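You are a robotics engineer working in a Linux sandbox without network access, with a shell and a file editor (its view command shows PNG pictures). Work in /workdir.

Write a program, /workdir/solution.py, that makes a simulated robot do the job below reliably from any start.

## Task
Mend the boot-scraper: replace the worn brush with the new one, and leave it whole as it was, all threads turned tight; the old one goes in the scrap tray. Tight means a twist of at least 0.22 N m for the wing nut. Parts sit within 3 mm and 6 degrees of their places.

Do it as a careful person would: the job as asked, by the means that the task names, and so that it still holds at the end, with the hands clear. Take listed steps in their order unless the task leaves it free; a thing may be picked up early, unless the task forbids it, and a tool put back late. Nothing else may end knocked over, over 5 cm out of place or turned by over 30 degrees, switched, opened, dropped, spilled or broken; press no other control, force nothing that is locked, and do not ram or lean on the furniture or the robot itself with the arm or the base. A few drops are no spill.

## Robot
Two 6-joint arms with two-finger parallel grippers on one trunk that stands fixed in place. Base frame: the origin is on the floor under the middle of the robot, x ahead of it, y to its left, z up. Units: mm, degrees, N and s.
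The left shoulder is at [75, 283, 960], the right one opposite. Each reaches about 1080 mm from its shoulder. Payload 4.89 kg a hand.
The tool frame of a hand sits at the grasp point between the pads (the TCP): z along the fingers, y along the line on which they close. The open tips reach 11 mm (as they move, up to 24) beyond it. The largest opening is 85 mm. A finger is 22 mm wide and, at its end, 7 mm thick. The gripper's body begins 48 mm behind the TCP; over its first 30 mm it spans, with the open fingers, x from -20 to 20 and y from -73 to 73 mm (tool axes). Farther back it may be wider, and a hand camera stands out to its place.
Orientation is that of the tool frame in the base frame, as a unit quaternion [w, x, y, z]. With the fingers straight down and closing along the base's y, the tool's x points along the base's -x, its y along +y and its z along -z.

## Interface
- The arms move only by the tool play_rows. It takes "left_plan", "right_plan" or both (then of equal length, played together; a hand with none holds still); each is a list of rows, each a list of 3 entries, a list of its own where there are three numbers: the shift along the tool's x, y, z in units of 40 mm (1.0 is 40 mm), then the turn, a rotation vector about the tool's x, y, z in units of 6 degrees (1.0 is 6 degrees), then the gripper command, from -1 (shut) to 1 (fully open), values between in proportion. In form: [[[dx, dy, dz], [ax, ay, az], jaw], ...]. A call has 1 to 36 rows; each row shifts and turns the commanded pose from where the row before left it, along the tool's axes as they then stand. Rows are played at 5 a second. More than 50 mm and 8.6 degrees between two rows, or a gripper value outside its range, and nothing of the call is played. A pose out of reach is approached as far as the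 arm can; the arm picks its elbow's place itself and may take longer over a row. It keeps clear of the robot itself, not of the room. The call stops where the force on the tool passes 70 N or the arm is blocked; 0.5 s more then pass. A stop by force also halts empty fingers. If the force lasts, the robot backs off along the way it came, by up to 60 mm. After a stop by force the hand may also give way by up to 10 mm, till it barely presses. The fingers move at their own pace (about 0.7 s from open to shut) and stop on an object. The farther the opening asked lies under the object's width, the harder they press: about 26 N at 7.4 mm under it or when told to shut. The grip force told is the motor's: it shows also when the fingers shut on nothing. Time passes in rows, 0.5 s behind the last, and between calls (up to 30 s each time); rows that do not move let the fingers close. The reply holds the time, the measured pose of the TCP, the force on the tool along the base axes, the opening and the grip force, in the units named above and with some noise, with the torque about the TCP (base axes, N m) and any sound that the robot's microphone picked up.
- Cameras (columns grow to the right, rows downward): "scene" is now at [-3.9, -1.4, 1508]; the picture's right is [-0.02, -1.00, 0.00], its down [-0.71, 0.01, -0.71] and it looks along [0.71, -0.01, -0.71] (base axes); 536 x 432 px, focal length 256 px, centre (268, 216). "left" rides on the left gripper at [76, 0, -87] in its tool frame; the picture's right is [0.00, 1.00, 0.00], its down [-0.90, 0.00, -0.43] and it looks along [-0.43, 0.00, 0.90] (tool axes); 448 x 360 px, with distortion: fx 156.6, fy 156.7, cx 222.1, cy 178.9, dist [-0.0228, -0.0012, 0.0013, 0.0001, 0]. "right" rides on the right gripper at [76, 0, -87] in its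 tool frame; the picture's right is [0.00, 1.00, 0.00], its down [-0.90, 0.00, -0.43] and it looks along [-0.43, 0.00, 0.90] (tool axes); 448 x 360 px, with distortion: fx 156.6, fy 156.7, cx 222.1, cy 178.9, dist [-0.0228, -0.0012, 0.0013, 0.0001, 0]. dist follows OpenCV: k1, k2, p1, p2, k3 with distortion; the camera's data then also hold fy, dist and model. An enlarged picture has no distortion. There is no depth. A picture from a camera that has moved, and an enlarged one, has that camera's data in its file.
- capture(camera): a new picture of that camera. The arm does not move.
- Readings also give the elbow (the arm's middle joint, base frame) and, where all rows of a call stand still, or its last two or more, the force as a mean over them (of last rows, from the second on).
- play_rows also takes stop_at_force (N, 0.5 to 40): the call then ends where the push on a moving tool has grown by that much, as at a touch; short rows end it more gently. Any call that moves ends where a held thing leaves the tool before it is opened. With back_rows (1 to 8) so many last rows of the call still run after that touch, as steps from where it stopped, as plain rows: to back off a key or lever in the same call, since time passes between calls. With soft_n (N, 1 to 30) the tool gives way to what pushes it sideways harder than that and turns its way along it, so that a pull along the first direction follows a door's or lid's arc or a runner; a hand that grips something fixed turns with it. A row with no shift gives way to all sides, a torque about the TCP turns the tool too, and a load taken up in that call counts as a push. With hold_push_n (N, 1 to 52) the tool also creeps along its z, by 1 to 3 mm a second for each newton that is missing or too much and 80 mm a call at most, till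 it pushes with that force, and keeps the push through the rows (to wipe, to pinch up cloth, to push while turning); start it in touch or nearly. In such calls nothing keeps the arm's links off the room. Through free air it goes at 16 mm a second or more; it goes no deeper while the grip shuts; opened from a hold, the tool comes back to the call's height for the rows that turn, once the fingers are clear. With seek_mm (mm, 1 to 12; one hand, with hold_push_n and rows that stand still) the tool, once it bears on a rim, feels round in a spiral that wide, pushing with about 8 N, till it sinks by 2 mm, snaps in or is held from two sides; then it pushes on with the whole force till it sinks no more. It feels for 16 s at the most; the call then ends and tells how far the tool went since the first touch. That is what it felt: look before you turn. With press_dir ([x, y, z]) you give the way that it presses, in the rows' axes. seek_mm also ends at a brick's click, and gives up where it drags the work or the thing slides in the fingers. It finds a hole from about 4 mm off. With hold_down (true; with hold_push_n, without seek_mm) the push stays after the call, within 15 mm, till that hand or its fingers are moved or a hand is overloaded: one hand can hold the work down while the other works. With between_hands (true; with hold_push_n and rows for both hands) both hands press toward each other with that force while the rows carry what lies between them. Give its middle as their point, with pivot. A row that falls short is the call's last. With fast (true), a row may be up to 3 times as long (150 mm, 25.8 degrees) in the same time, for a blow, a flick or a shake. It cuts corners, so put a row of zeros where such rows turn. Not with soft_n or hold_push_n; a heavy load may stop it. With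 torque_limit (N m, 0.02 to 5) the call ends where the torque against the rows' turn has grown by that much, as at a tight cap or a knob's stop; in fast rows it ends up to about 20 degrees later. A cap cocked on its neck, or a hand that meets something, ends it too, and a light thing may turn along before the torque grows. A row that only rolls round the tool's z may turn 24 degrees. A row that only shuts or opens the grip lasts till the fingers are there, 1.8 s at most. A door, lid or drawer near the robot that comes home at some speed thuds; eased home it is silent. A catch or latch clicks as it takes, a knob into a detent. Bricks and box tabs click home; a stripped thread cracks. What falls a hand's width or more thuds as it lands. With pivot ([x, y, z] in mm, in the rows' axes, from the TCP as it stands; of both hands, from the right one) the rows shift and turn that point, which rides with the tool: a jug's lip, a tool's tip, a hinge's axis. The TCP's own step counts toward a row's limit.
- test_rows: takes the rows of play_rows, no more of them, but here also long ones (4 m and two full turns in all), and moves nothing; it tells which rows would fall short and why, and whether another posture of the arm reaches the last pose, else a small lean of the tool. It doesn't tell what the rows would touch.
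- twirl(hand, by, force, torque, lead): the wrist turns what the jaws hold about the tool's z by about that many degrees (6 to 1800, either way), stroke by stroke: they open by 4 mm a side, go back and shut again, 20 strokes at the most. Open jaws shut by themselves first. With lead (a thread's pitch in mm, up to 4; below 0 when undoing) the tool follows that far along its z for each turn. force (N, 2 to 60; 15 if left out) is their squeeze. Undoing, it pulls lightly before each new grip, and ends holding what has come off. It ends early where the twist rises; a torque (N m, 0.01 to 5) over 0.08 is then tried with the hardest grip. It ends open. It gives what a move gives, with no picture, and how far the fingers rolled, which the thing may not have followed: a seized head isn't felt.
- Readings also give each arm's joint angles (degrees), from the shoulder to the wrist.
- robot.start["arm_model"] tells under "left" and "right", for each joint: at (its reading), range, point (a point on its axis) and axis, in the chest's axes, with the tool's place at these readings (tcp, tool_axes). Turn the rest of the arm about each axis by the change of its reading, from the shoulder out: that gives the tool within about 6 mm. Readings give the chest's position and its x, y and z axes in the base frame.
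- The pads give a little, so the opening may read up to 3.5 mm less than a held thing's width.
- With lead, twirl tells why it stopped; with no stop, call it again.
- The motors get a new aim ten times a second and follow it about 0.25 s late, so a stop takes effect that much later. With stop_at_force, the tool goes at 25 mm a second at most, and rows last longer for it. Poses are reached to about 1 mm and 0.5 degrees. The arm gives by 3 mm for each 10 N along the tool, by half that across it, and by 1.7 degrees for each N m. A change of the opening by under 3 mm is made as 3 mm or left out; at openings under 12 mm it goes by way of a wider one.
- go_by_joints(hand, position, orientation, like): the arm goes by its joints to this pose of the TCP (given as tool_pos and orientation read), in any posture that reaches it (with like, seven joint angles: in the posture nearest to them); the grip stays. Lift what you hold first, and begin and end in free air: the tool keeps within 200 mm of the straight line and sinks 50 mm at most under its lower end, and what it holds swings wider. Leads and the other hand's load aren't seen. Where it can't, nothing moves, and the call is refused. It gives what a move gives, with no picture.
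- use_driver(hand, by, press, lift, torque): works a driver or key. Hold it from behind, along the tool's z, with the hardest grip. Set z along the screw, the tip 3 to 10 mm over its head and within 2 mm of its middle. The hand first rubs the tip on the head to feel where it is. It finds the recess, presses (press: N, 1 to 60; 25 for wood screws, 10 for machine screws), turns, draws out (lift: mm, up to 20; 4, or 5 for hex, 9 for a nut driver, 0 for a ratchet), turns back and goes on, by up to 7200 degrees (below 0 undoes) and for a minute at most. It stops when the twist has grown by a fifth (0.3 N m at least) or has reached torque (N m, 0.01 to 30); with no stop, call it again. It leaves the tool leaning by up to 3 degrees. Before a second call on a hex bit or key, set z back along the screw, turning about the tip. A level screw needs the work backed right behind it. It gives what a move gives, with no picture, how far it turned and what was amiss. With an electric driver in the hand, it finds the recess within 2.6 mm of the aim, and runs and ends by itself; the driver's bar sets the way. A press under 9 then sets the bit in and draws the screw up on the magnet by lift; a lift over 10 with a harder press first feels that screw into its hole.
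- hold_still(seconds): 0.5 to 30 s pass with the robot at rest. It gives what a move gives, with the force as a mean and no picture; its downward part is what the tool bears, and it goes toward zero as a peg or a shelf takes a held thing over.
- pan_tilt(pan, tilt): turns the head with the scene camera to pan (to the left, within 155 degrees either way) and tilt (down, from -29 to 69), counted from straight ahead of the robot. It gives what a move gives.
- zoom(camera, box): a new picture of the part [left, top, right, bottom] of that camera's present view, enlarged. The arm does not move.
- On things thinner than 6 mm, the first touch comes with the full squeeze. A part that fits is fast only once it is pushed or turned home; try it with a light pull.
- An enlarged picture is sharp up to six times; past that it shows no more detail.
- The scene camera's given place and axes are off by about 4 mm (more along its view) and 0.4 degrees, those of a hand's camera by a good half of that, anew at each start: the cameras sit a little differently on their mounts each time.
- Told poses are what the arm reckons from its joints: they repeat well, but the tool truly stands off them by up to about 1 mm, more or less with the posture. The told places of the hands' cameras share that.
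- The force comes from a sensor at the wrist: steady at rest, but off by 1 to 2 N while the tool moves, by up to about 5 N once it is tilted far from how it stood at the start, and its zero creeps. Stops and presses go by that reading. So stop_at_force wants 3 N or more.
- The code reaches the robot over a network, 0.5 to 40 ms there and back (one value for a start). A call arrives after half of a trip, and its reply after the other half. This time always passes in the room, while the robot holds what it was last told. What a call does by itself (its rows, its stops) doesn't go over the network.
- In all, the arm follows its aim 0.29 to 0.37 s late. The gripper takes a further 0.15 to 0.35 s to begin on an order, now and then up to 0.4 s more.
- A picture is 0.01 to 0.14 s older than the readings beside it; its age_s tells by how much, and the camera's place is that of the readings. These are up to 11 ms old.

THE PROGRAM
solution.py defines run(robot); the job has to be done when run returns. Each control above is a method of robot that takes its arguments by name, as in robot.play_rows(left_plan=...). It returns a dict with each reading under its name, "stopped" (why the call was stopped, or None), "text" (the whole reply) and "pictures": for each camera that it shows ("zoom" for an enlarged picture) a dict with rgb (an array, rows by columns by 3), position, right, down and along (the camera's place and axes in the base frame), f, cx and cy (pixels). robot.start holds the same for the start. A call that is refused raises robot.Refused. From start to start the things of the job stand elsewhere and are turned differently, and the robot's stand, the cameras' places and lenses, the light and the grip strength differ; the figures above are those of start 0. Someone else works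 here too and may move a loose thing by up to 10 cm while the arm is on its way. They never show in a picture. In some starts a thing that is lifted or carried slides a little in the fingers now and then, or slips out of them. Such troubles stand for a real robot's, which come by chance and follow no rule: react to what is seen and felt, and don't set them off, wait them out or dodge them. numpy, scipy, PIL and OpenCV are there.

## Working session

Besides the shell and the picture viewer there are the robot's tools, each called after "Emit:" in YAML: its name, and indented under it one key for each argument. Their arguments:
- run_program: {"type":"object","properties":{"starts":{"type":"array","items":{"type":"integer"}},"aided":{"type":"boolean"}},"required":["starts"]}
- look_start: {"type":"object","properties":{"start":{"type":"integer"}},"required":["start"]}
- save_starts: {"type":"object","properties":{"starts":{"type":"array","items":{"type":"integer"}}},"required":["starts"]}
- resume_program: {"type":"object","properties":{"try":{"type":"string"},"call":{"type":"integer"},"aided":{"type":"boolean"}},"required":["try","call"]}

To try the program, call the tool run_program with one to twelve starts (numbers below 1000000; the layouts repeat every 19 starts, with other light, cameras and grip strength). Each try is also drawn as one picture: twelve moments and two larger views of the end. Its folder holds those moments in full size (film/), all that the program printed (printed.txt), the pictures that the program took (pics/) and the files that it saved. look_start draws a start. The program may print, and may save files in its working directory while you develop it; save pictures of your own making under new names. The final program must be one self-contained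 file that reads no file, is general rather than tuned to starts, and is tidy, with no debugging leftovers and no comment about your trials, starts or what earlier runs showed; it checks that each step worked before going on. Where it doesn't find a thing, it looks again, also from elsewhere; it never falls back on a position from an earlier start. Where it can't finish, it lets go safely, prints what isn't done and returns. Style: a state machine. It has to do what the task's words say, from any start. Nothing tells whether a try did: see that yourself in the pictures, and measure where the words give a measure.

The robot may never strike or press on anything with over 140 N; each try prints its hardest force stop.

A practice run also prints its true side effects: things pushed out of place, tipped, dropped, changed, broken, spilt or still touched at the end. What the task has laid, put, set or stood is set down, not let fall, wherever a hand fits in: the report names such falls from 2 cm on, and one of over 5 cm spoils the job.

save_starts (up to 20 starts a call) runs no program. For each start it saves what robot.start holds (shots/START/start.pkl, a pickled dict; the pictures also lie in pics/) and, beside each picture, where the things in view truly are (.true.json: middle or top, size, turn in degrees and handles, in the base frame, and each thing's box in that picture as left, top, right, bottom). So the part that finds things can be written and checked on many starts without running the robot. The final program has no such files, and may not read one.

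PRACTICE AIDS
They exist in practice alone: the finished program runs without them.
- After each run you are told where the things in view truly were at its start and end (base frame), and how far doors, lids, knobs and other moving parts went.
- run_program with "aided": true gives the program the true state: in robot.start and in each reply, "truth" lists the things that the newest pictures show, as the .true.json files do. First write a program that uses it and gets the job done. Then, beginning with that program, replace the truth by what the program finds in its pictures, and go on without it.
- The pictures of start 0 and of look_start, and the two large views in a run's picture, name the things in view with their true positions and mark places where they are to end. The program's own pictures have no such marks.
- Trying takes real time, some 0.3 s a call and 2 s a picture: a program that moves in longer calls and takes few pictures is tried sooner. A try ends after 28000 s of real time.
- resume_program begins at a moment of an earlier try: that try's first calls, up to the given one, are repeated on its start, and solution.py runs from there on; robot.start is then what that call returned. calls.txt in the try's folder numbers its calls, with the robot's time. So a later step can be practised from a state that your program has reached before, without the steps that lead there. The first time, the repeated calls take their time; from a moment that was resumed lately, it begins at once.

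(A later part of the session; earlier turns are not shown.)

View /workdir/pics/m.png

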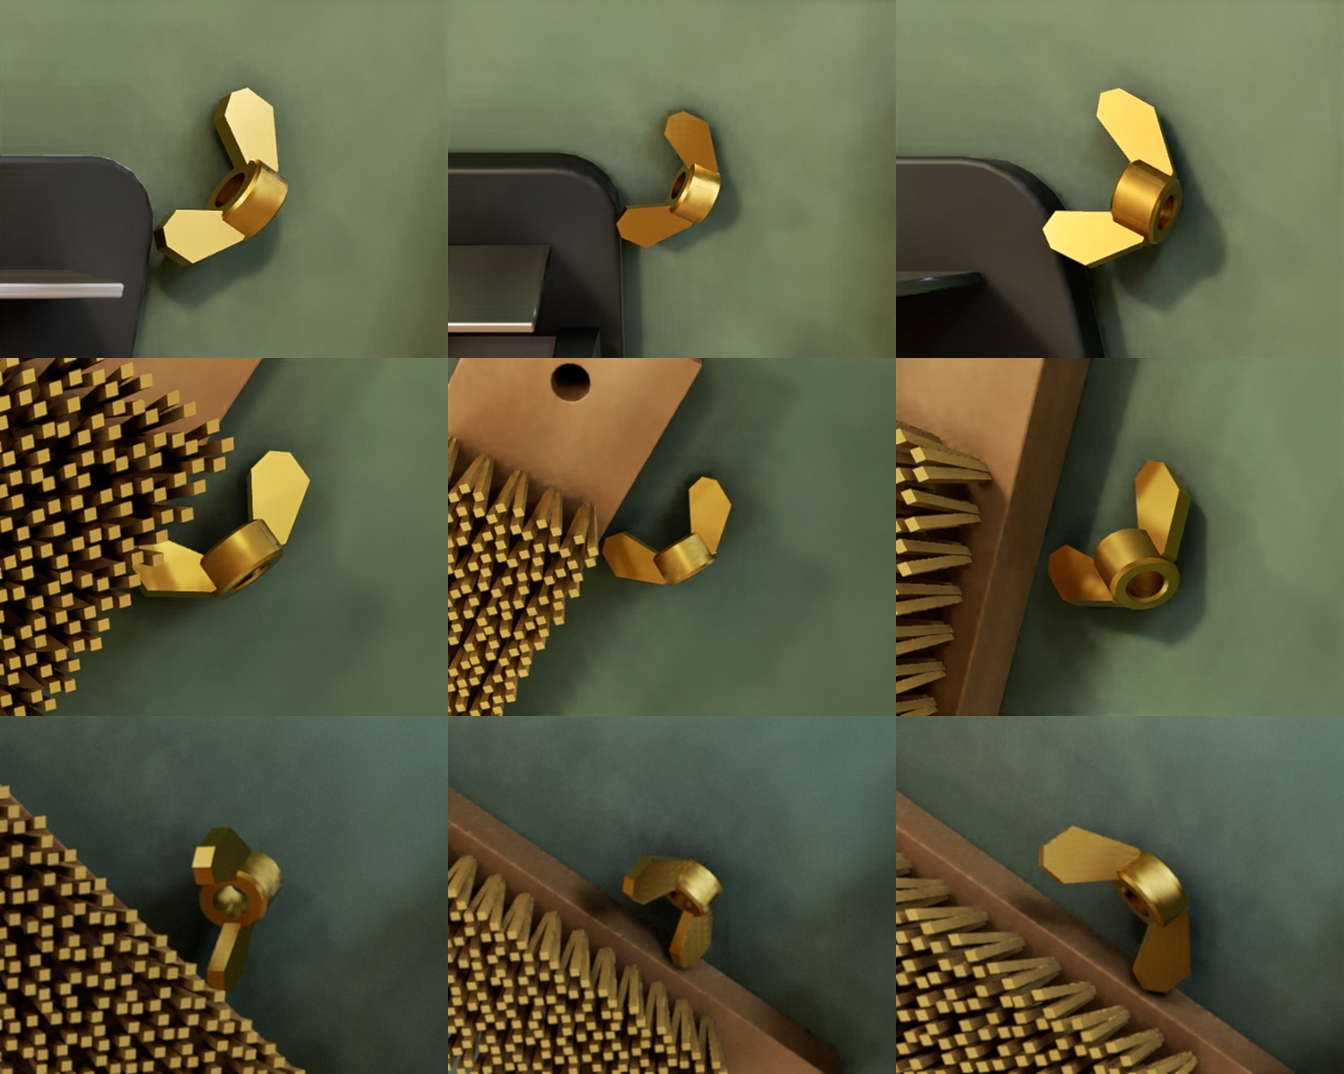

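```bash
cd /workdir && ls && ls dev src && wc -l src/*.py && cat src/a_geom.py src/b_models.py
```

```text
dev
pics
runs
shots
solution.py
src
start0
dev:
build.py
cases.py
common.py
drop.py
ed.py
exp1.py
lg.sh
lib0.py
mock.py
mont.py
showfit.py
src_v1
src_v2
src_v3
t1.py
t10.py
t11.py
t12.py
t13.py
t14.py
t2.py
t3.py
t4.py
t5.py
t6.py
t7.py
t8.py
t9.py
tail.py
true018.pkl
vis.py
x1.py
x2.py
x3.py
x4.py
x4all.py

src:
a_geom.py
b_models.py
c_view.py
d_colour.py
dl_locate.py
e_arm.py
f_things.py
fr_grips.py
g_sight.py
h_job.py
  110 src/a_geom.py
  221 src/b_models.py
  199 src/c_view.py
   81 src/d_colour.py
  110 src/dl_locate.py
  221 src/e_arm.py
   75 src/f_things.py
   81 src/fr_grips.py
  284 src/g_sight.py
  553 src/h_job.py
 1935 total
"""Mends a boot-scraper: the worn brush is exchanged for the new one.

Units are mm, degrees, N and N m. Poses are 4 x 4 matrices along the axes of the robot's base,
with heights counted from the top of the bench.
"""
import functools
import itertools
from dataclasses import dataclass

import cv2
import numpy as np
from scipy import ndimage
from scipy.spatial import ConvexHull
from scipy.spatial.transform import Rotation

BENCH_HEIGHT = 740.0        # nominal; each hand measures it by touch
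PLATE_TOP = 12.0
BOARD_THICKNESS = 18.0
BLOCK_HEIGHT = 70.0
BLOCK_TOP = PLATE_TOP + BOARD_THICKNESS + BLOCK_HEIGHT
STUD_TOP = 106.5
STUD_SHOULDER = 96.2        # where the thread gives way to the thicker shank
STUD_OFFSET = 105.0
THREAD_PITCH = 1.25
TRAY_FLOOR = 4.0


class Trouble(Exception):
    """A step did not go as it was meant to."""


# ---------------------------------------------------------------- poses

UP = np.array([0.0, 0.0, 1.0])
DOWN = np.diag([-1.0, 1.0, -1.0, 1.0])


def pose(position=(0, 0, 0), turn=(0, 0, 0)):
    """A pose from a position and a rotation vector."""
    matrix = np.eye(4)
    matrix[:3, :3] = cv2.Rodrigues(np.radians(np.asarray(turn, float)))[0]
    matrix[:3, 3] = position
    return matrix


def upright(position, yaw):
    return pose(position, (0, 0, yaw))


def hand_pose(height, yaw=0.0, lean=0.0):
    """The tool over a thing's origin, fingers down. A positive lean lifts the hand's camera."""
    return upright((0, 0, height), yaw) @ pose(turn=(0, lean, 0)) @ DOWN


def tipping(direction, toward):
    """The least turn that takes one unit vector to another, as its axis and its angle."""
    axis = np.cross(direction, toward)
    return axis / max(np.linalg.norm(axis), 1e-9), np.degrees(np.arccos(np.clip(np.dot(direction, toward), -1, 1)))


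def levelled(matrix):
    return upright(matrix[:3, 3], yaw_of(matrix))


def nudge(delta):
    return pose(delta[:3], delta[3:6])


def inverse(matrix):
    return np.linalg.inv(matrix)


def apply(matrix, points):
    return np.asarray(points, float) @ matrix[:3, :3].T + matrix[:3, 3]


def shifted(matrix, x=0.0, y=0.0, z=0.0):
    """The pose moved along the base's axes."""
    return pose((x, y, z)) @ matrix


def at_height(matrix, height):
    return shifted(matrix, z=height - matrix[2, 3])


def turn_of(matrix):
    return np.degrees(Rotation.from_matrix(matrix[:3, :3]).as_rotvec())


def yaw_of(matrix):
    return np.degrees(np.arctan2(matrix[1, 0] - matrix[0, 1], matrix[0, 0] + matrix[1, 1]))


def tilt_of(matrix):
    return np.degrees(np.arccos(np.clip(matrix[2, 2], -1, 1)))


def wrap(angle, period=360.0):
    return (angle + period / 2) % period - period / 2


def distance(a, b):
    """The level distance between two poses."""
    return float(np.hypot(*(a[:2, 3] - b[:2, 3])))


def angle_between(a, b):
    return float(np.linalg.norm(turn_of(inverse(a) @ b)))


# ---------------------------------------------------------------- shapes of the things

class Shape:
    """Convex solids of known colours, with samples on their edges, their surfaces and their tops.

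    An edge sample is a point, a tangent and, where it shows only as an outline, the surface's normal.
    A surface sample is a point, its normal and the index of its solid.
    """

    def __init__(self, spacing):
        self.spacing = spacing
        self.solids, self.hulls, self.colours, self.patches = [], [], [], []
        self.corners = np.zeros((0, 3))
        self.edges = np.zeros((0, 9))
        self.surface = np.zeros((0, 7))

    def centre(self):
        return (self.corners.min(0) + self.corners.max(0)) / 2

    def radius(self):
        return np.linalg.norm(self.corners - self.centre, axis=1).max()

    def points(self):
        return np.vstack([self.corners, self.surface[:, :3]])

    def girths(self):
        """How far it reaches from each of its axes."""
        squares = (self.corners - self.centre) ** 2
        return np.sqrt((squares.sum(1, keepdims=True) - squares).max(0))

    def solid(self, colour, corners):
        hull = ConvexHull(corners)
        triangles = hull.points[hull.simplices]
        areas = np.linalg.norm(np.cross(*np.diff(triangles, axis=1).swapaxes(0, 1)), axis=1).cumsum() / 2
        faces = np.searchsorted(areas, np.arange(0, areas[-1] - 1e-6, (1.5 * self.spacing) ** 2), "right")
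        points = (triangles[faces] * RANDOM.dirichlet((1, 1, 1), len(faces))[..., None]).sum(1)
        samples = np.column_stack([points, hull.equations[faces, :3], np.full(len(faces), len(self.solids))])
        planes = np.unique(hull.equations.round(6), axis=0)
        self.surface = np.vstack([self.surface[gap(self.surface[:, :3], [planes]) > 0.1],
                                  samples[gap(points, self.solids) > 0.1]])
        self.solids.append(planes)
        self.colours.append(colour)
        self.hulls.append(hull.points[np.sort(hull.vertices)])
        self.corners = np.vstack(self.hulls)

    def line(self, a, b, normal=(0, 0, 0)):
        a, b = np.asarray(a, float), np.asarray(b, float)
        length = np.linalg.norm(b - a)
        count = max(1, int(length / self.spacing))
        points = a + np.outer((np.arange(count) + 0.5) / count, b - a)
        rest = np.tile(np.concatenate([(b - a) / length, normal]), (count, 1))
        self.edges = np.vstack([self.edges, np.hstack([points, rest])])

    def circle(self, centre, radius):
        points = centre + radius * SPOKES
        self.edges = np.vstack([self.edges, np.hstack([points, np.cross([0, 0, 1], SPOKES), 0 * SPOKES])])
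        return points

    def barrel(self, radius, z0, z1):
        for spoke in SPOKES:
            self.line(radius * spoke + (0, 0, z0), radius * spoke + (0, 0, z1), spoke)

    def prism(self, colour, outline, y0, y1, edged=True):
        """An outline in x and z, drawn out along y."""
        near, far = ([(x, y, z) for x, z in outline] for y in (y0, y1))
        self.solid(colour, near + far)
        for i in range(len(outline) if edged else 0):
            self.line(near[i - 1], near[i])
            self.line(far[i - 1], far[i])
            self.line(near[i], far[i])

    def box(self, colour, x, y, z, edged=True):
        self.prism(colour, [(x[0], z[0]), (x[1], z[0]), (x[1], z[1]), (x[0], z[1])], *y, edged)

    def rim(self, x, y, z, rounding):
        """The straight parts of a level rectangle with rounded corners."""
        for side in (0, 1):
            self.line((x[side], y[0] + rounding, z), (x[side], y[1] - rounding, z))
            self.line((x[0] + rounding, y[side], z), (x[1] - rounding, y[side], z))

    def patch(self, colour, x, y, z, hollow=None):
        """A level rectangle of one colour, or a band of width `hollow` along its border."""
        grid = np.array(list(itertools.product(
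            *(np.linspace(lo, hi, int((hi - lo) / self.spacing) + 2) for lo, hi in (x, y)), [z])))
        if hollow:
            inside = np.minimum(grid[:, :2] - (x[0], y[0]), (x[1], y[1]) - grid[:, :2]).min(1)
            grid = grid[inside <= hollow]
        self.patches.append((colour, grid))


RANDOM = np.random.default_rng(0)
SPOKES = np.array([(np.cos(angle), np.sin(angle), 0.0) for angle in np.radians(np.arange(0, 360, 15))])


def nut_shape():
    """The wings lie along x."""
    shape = Shape(1.2)
    shape.solid("gold", np.vstack([shape.circle((0, 0, 0), 8.0), shape.circle((0, 0, 9.4), 8.0),
                                    shape.circle((0, 0, 10.2), 7.3)]))
    shape.circle((0, 0, 10.2), 4.3)
    shape.circle((0, 0, 0), 4.3)
    shape.barrel(8.0, 0, 9.4)
    wing = [(6, 0), (19.6, 10.5), (20, 19.4), (17.2, 22), (12, 22), (6.1, 10.2)]
    for sign in (1, -1):
        shape.prism("gold", [(sign * x, z) for x, z in wing], -2.05, 2.05)
    return shape


def block_shape():
    """A side brush; its bristles point along x."""
    shape = Shape(3.0)
    shape.box("wood", (-20, 20), (-27, 27), (0, BLOCK_HEIGHT))
    shape.box("red", (20, 43), (-24, 24), (27, 66), edged=False)
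    shape.circle((0, 0, BLOCK_HEIGHT), 5.0)
    shape.circle((0, 0, 0), 5.0)
    return shape


def brush_shape(board, bristles):
    """It lies along x."""
    shape = Shape(4.0)
    shape.box(board, (-125, 125), (-27, 27), (0, BOARD_THICKNESS))
    shape.box(bristles, (-78, 78), (-27, 27), (BOARD_THICKNESS, 42), edged=False)
    for sign in (1, -1):
        shape.circle((sign * STUD_OFFSET, 0, BOARD_THICKNESS), 5.0)
        shape.patch(board, sorted((sign * 84, sign * 122)), (-24, 24), BOARD_THICKNESS)
    shape.patch(bristles, (-72, 72), (-22, 22), 36)
    shape.patch("bench", (-143, 143), (-45, 45), 0, hollow=13)
    return shape


def scraper_shape():
    """The studs stand on y, and the blade runs along them at negative x."""
    shape = Shape(5.0)
    shape.solid("dark", [(x, y, z) + 25 * spoke for x in (-61, 34) for y in (-120, 120) for z in (0, PLATE_TOP)
                         for spoke in SPOKES[::2]])
    shape.box("dark", (-60, -56), (-125, 125), (PLATE_TOP, 53), edged=False)
    for sign in (1, -1):
        shape.box("dark", (-31, 31), (sign * 127, sign * 135), (PLATE_TOP, 62), edged=False)
        shape.box("dark", (-4, 4), sign * STUD_OFFSET + np.array([-4, 4]), (PLATE_TOP, STUD_TOP), edged=False)
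    shape.rim((-86, 59), (-145, 145), PLATE_TOP / 2, 25)
    shape.patch("dark", (-83, 56), (-142, 142), PLATE_TOP, hollow=14)
    shape.patch("bench", (-104, 77), (-163, 163), 0, hollow=14)
    return shape


def tray_shape():
    """It lies along x."""
    shape = Shape(5.0)
    shape.box("brown", (-150, 150), (-55, 55), (0, TRAY_FLOOR), edged=False)
    for sign in (1, -1):
        shape.box("brown", (-150, 150), (sign * 51, sign * 55), (TRAY_FLOOR, 30), edged=False)
        shape.box("brown", (sign * 146, sign * 150), (-51, 51), (TRAY_FLOOR, 30), edged=False)
    shape.rim((-150, 150), (-55, 55), 30, 15)
    shape.patch("brown", (-146, 146), (-51, 51), 30, hollow=18)
    shape.patch("bench", (-168, 168), (-73, 73), 0, hollow=14)
    return shape


def stud_shape():
    """The threaded tip; the origin is on its top."""
    shape = Shape(1.0)
    shape.solid("white", np.vstack([shape.circle((0, 0, 0), 3.0), shape.circle((0, 0, -1), 4.0),
                                    4.0 * SPOKES - (0, 0, 7)]))
    shape.barrel(4.0, -6, -1)
    return shape


@functools.cache
def hand_shape(opening):
    """The gripper, in the tool's axes."""
    shape, half, tip = Shape(4.0), opening / 2, fingertip_reach(opening)
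    for sign in (1, -1):
        shape.box("dark", (-11, 11), (sign * half, sign * (half + 7.5)), (tip - 38, tip), edged=False)
        link = [(half + 2, tip - 32), (half + 16, tip - 32), (half + 33, tip - 48), (60, -85), (5, -85)]
        shape.solid("dark", [(x, sign * y, z) for y, z in link for x in (-20, 20)])
    shape.box("dark", (-38, 38), (-45, 45), (-120, -66), edged=False)
    return shape


def fingertip_reach(opening):
    """How far the fingertips stand beyond the tool's origin."""
    return float(np.interp(opening, (0, 16, 32, 54, 70, 85), (24, 24, 23.2, 19.7, 16, 11)))


def gap(points, solids):
    """How far each point is from the nearest of the solids, at the least; below zero inside."""
    gaps = np.full(points.shape[:-1], np.inf)
    for planes in solids:
        gaps = np.minimum(gaps, (points @ planes[:, :3].T + planes[:, 3]).max(-1))
    return gaps


def first_hit(starts, ends, planes):
    """At what share of its length each line enters the solid; infinite where it does not."""
    start = starts @ planes[:, :3].T + planes[:, 3] + 0.12
    rate = (ends - starts) @ planes[:, :3].T
    rate[np.abs(rate) < 1e-9] = 1e-9
    crossing = -start / rate
    enter = np.where(rate < 0, crossing, 0).max(-1).clip(0)
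    leave = np.where(rate > 0, crossing, 1).min(-1).clip(None, 1)
    return np.where(enter < leave, enter, np.inf)


def hidden(points, eye, solids):
    """Which points have one of the solids between them and the eye."""
    covered = np.zeros(len(points), bool)
    for planes in solids:
        covered |= first_hit(points, eye, planes) < 1
    return covered


def placed(solids, at, swell=0.0):
    """The solids' planes, carried to a pose and moved outward by `swell`."""
    return [planes @ inverse(at) - (0, 0, 0, swell) for planes in solids]
```

```bash
cd /workdir && cat src/e_arm.py src/f_things.py
```

```text
# ---------------------------------------------------------------- the arms

OPEN = 85.0
ARM_LENGTH, WRIST_OFFSET, WRIST_LINK, HAND_LENGTH = 817.0, 134.0, 100.0, 242.0
CAMERA_MIDDLE, CAMERA_RADIUS = (76, 0, -95), 36.0
WRIST_TURN = 165.0          # either way from the arm's plane
TRAVEL_HEIGHT = 150.0       # of an empty hand over the scraper


class Arm:
    """One arm with its gripper and camera."""

    def __init__(self, robot, side):
        self.robot, self.side = robot, side
        self.sign = 1 if side == "left" else -1
        self.shoulder = np.add(robot.start["chest position"], robot.start["arm_model"][side]["point"][0])
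        self.reading = robot.start
        self.lead = np.eye(4)
        self.opening = OPEN
        self.bench = BENCH_HEIGHT
        self.mount = np.zeros(6)
        self.calibrated = False
        self.resting = False
        self.held = None
        self.tallest = STUD_TOP
        self.lens = View(robot.start["pictures"][side], self.bench, self.mount)
        self.lens.told = inverse(self.tool) @ self.lens.told

    def read(self, name):
        return np.array(self.reading[f"{self.side}_{name}"], float)

    @property
    def tool(self):
        tool = pose(self.read("tool_pos") - (0, 0, self.bench))
        tool[:3, :3] = Rotation.from_quat(np.roll(self.read("orientation"), -1)).as_matrix()
        return tool

    @property
    def aim(self):
        """The commanded pose. The tool follows it in steps of about a millimetre and half a degree."""
        return self.tool @ self.lead

    @property
    def width(self):
        return float(self.read("grip_width"))

    # reach

    def wrist(self, tool):
        """The wrist as seen from the shoulder, and the bearing of the arm's plane."""
        wrist = apply(tool, (0, 0, -HAND_LENGTH)) + (0, 0, self.bench) - self.shoulder
        aside = np.arcsin(min(WRIST_OFFSET / np.hypot(*wrist[:2]), 1.0))
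        return wrist, np.degrees(np.arctan2(wrist[1], wrist[0]) + self.sign * aside)

    def wrist_link(self, tool):
        """The direction from the forearm's end to the wrist."""
        link = np.cross(tool[:3, 2], upright((0, 0, 0), self.wrist(tool)[1])[:3, 1])
        return link / np.linalg.norm(link)

    def spare_reach(self, tool):
        wrist, bearing = self.wrist(tool)
        forearm_end = wrist - WRIST_LINK * self.wrist_link(tool)
        return ARM_LENGTH - np.hypot(forearm_end @ upright((0, 0, 0), bearing)[:3, 0], forearm_end[2])

    def within_reach(self, tool):
        """The pose, drawn toward the shoulder as far as needed."""
        while self.spare_reach(tool) < 6:
            wrist = self.wrist(tool)[0]
            tool = shifted(tool, *(-3 * wrist[:2] / np.hypot(*wrist[:2])))
        return tool

    def twist(self, tool):
        """How far the hand is turned from the arm's plane."""
        x, y, _ = self.wrist_link(tool) @ tool[:3, :3]
        return np.degrees(np.arctan2(-y, -x))

    def reaches(self, tool):
        return self.spare_reach(tool) > 8 and abs(self.twist(tool)) < WRIST_TURN

    def joints(self, tool):
        """Balls round the camera, the wrist's joints and the forearm, as middles and radii."""
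        wrist = apply(tool, (0, 0, -HAND_LENGTH))
        knuckle = wrist - WRIST_LINK * self.wrist_link(tool)
        aside = self.sign * WRIST_OFFSET * upright((0, 0, 0), self.wrist(tool)[1])[:3, 1]
        forearm = np.linspace(knuckle + aside, self.shoulder - (0, 0, self.bench), 9)[:4]
        return [(apply(tool, CAMERA_MIDDLE), CAMERA_RADIUS), (apply(tool, (0, 0, -160)), 46.0),
                *((middle, 55.0) for middle in (wrist, knuckle, *forearm))]

    def fits(self, tool, opening, relief):
        """Whether the arm is clear of the known things with the hand at the pose."""
        return (relief.clearance(apply(tool, hand_shape(opening).points)).min() > 0.6 and
                all(middle[2] - radius > relief.highest(middle, radius) for middle, radius in self.joints(tool)))

    # rows

    def row(self, shift=(0, 0, 0), turn=(0, 0, 0)):
        return [[float(mm) / 40 for mm in shift], [float(angle) / 6 for angle in turn], 2 * self.opening / OPEN - 1]

    def way_to(self, goal, step, least=1, start=None):
        """Poses along a straight line; the hand turns the way that its wrist allows."""
        ends = []
        for tool in (self.aim if start is None else start, goal):
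            yaw = self.wrist(tool)[1] + self.twist(tool)
            ends.append(np.array([*tool[:3, 3], *turn_of(upright((0, 0, 0), -yaw) @ tool @ DOWN), yaw]))
        change = ends[1] - ends[0]
        needed = max(np.linalg.norm(change[:3]) / step, (np.linalg.norm(change[3:6]) + abs(change[6])) / 8, least)
        return [upright(point[:3], point[6]) @ pose(turn=point[3:6]) @ DOWN
                for point in np.linspace(*ends, int(np.ceil(needed)) + 1)[1:]]

    def rows_along(self, way):
        return [self.row(move[:3, 3], turn_of(move)) for move in (inverse(a) @ b for a, b in zip([self.aim, *way], way))]

    def roll_rows(self, angle, step=22.5, pitch=0.0):
        """Rows that roll the hand; a positive angle drives a right-hand thread in."""
        count = int(np.ceil(abs(angle) / step - 1e-6))
        return [self.row((0, 0, pitch * angle / 360 / count), (0, 0, angle / count)) for _ in range(count)]

    def play(self, rows, pressing=False, **options):
        """Plays rows; tells whether the stop asked for in the options ended them.

        Unless the hand ends `pressing` on something, the aim is known to lie close by the tool.
        """
        self.resting = False
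        for first in range(0, len(rows), 36):
            batch, aim = rows[first:first + 36], self.aim
            try:
                self.reading = self.robot.play_rows(**{f"{self.side}_plan": batch}, **options)
            except self.robot.Refused as refusal:
                raise Trouble(f"a move was refused: {refusal}")
            stopped = self.reading["stopped"]
            for shift, turn, _ in batch:
                aim = aim @ pose(np.multiply(shift, 40), np.multiply(turn, 6))
            self.lead = np.eye(4) if stopped or "hold_push_n" in options else inverse(self.tool) @ aim
            if not pressing:
                self.lead = pose(0.7 * self.lead[:3, 3].clip(-1, 1), 0.7 * turn_of(self.lead).clip(-0.5, 0.5))
            if self.held and (self.width < 6 or "left the tool" in (stopped or "")):
                part, self.held = self.held, None
                part.at, part.where = self.tool @ part.in_hand, "lost"
                raise Trouble(f"the {part.name} left the fingers")
            if stopped and not options:
                raise Trouble(f"the {self.side} arm was stopped: {stopped}")
            if stopped:
                return True
        return False

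    # moves

    def move(self, goal, step=40.0):
        """Moves to the goal through free air."""
        self.play(self.rows_along(self.way_to(goal, step)))
        if np.linalg.norm(self.tool[:3, 3] - goal[:3, 3]) > 10:
            raise Trouble(f"the {self.side} hand did not get to its goal")

    def feel(self, goal, force, step=1.0):
        """Moves slowly toward the goal; tells whether it met that force on the way."""
        return self.play(self.rows_along(self.way_to(goal, step)), stop_at_force=force)

    def wiggle(self, goal, radius):
        """Creeps to the goal, stepping aside and back in eight directions on the way."""
        way = self.way_to(goal, 1.0, 32)
        asides = radius * SPOKES[9 * (np.arange(len(way)) // 4) % 24] * (np.arange(len(way)) % 4 < 2)[:, None]
        self.play(self.rows_along([shifted(tool, *aside) for tool, aside in zip(way, asides)]), pressing=True)

    def safe_height(self, tool=None):
        """The height at which the hand, turned like the tool, passes over the work with its load."""
        points = hand_shape(round(self.width)).corners
        if self.held:
            points = np.vstack([points, apply(self.held.in_hand, self.held.shape.corners)])
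        depth = -(points @ (self.tool if tool is None else tool)[2, :3]).min()
        return self.tallest + depth + 8 if self.held else max(self.tallest + depth + 20, TRAVEL_HEIGHT)

    def rise(self, height=None):
        height = height or self.safe_height()
        if self.tool[2, 3] < height - 3:
            self.move(self.within_reach(at_height(self.tool, height)), 25)

    def travel(self, goal):
        """Goes to the goal, over the top of the work unless it is close by."""
        if distance(self.tool, goal) > 25 or angle_between(self.tool, goal) > 20:
            height = max(self.safe_height(tool) for tool in [self.tool, *self.way_to(goal, 40)])
            self.rise(height)
            if goal[2, 3] < height - 3:
                self.move(self.within_reach(at_height(goal, height)))
        self.move(goal, 30 if self.held else 40)

    def grip(self, opening):
        if opening != self.opening:
            self.opening = opening
            self.play([self.row()])

    def shut_on(self, width, name):
        self.grip(0.0)
        if abs(self.width - width) > 4:
            raise Trouble(f"the fingers did not get the {name}")

    def wring(self, angle):
        """Rolls the hand a little further in, and tells the torque with which it is then held back."""
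        self.play(self.roll_rows(angle) + [self.row()] * 3, pressing=True)
        return -float(self.read("ft_torque") @ self.tool[:3, 2])

    # camera

    def look(self, points=None, margin=0.0, past_load=True):
        """A picture: the whole view, or enlarged round the points."""
        if points is None:
            picture = self.robot.capture(camera=self.side)["pictures"][self.side]
        else:
            box = self.lens.box_round(apply(inverse(self.tool), points), margin)
            picture = self.robot.zoom(camera=self.side, box=box)["pictures"]["zoom"]
        blockers = placed(hand_shape(round(self.width)).solids, self.tool, 1.2)
        if self.held and past_load:
            blockers += placed(self.held.shape.solids, self.tool @ self.held.in_hand)
        return View(picture, self.bench, self.mount, blockers)

    def aimed_at(self, tool, point, ahead, aside=(0, 0)):
        """The pose shifted so that the camera has the point that far ahead of it, then by `aside`."""
        camera = (tool @ self.lens.camera())[:2, 3]
        backward = tool[:2, 0] / np.hypot(*tool[:2, 0])
        return self.within_reach(shifted(tool, *(point[:2] + ahead * backward + aside[:2] - camera)))


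# ---------------------------------------------------------------- the things of the job

@dataclass(frozen=True)
class Kind:
    """How a kind of part is taken."""
    width: float            # between the pads
    opening: float          # of the fingers round it
    grip_height: float      # of the tool over its foot
    grip_yaws: tuple
    hover: float            # of the tool over the grip, for a look
    press: float            # that tells that it has come down
    leans: tuple            # of the tool, to gain reach
    parking: tuple          # its place by the scraper, on the side of positive y
    room: float             # of bare bench that it needs all round
    pinches: tuple          # makeshift grips: a point between the pads, the axis across them, the width
    rests: tuple            # stable attitudes, upright first: what points up, and from how far off it settles
    holes: tuple = ((0, 0, 0),)


NUT = Kind(40.0, 58.0, 25.0, (90, -90), 35.0, 3.0, (0,), (-65, 200), 14.0,
           pinches=(((0, 0, 14), 0, 40), ((0, 0, 6), 1, 16), ((0, 0, 11), 2, 22)),
           rests=(((0, 0, 1), 25), ((0, 0.891, -0.454), 20), ((0, -0.891, -0.454), 20)))
BLOCK = Kind(54.0, 70.0, 58.0, (0,), 70.0, 4.0, (0, -10, 10, -16, 16), (0, 186), 7.0,
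             pinches=(((0, 0, 35), 1, 54), ((0, 0, 52), 1, 54), ((0, 0, 18), 1, 54), ((11.5, 0, 46), 0, 63),
                      ((0, 0, 12), 0, 40), ((0, 0, 35), 2, 70)),
             rests=(((0, 0, 1), 15), ((1, 0, 0), 20), ((0, 1, 0), 15), ((0, -1, 0), 15)))
BRUSH = Kind(54.0, 66.0, 25.0, (0, 180), 130.0, 7.0, (0, 10, 15, 20, 25, 30), (-20, 400), 7.0,
             pinches=(*(((x, 0, 9), 1, 54) for x in (0, -35, 35)),
                      *(((x, y, 21), 2, 42) for x in (0, -35, 35) for y in (-14, 14))),
             rests=(((0, 0, 1), 45), ((0, 1, 0), 30), ((0, -1, 0), 30)),
             holes=((-STUD_OFFSET, 0, 0), (STUD_OFFSET, 0, 0)))
HUB_WIDTH, HUB_OPENING, HUB_GRIP_HEIGHT = 16.0, 52.0, 26.5


class Thing:
    """Something on the bench. `period` is the turn after which it looks the same,
    and `likeness` how well its colours have to match for it to count as found."""

    def __init__(self, name, shape, period, likeness=0.38):
        self.name, self.shape, self.period, self.likeness = name, shape, period, likeness
        self.at = None
        self.measured = False

    def corners(self):
        return apply(self.at, self.shape.corners)


class Part(Thing):
    """A part of the scraper. `seat` is its place in the scraper's axes; `stud` is +1, -1 or 0 for both.

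    `where` is "seat", "thread", "hand", "bench" or "tray"; after a mishap also "lost" (to be searched for),
    "astray" (found, but not put there) or "askew" (in a makeshift grip).
    """

    def __init__(self, name, kind, shape, arm, stud, height, where="seat"):
        super().__init__(name, shape, 360 // len(kind.grip_yaws))
        self.kind, self.arm, self.stud, self.where = kind, arm, stud, where
        self.seat = upright((0, stud * STUD_OFFSET, height), 0 if kind is NUT else -90 * (stud or 1))
        self.hand_yaw = {NUT: 90, BLOCK: -90 * stud, BRUSH: 90 * arm.sign}[kind]     # over the seat
        self.parking = None
        self.in_hand = None
        self.grip = None
        self.tufts = None

    def top(self):
        """How high the work may stand, with this part wherever it is."""
        if self.where == "lost":
            return max(2 * self.shape.radius, STUD_TOP + 2 * self.shape.centre[2])
        return max(self.corners()[:, 2].max() if self.where == "astray" else 0, STUD_TOP)

    def feet(self):
        """The heights of the held part's holes, at their lower rims."""
        return apply(self.arm.tool @ self.in_hand, self.kind.holes)[:, 2]
```

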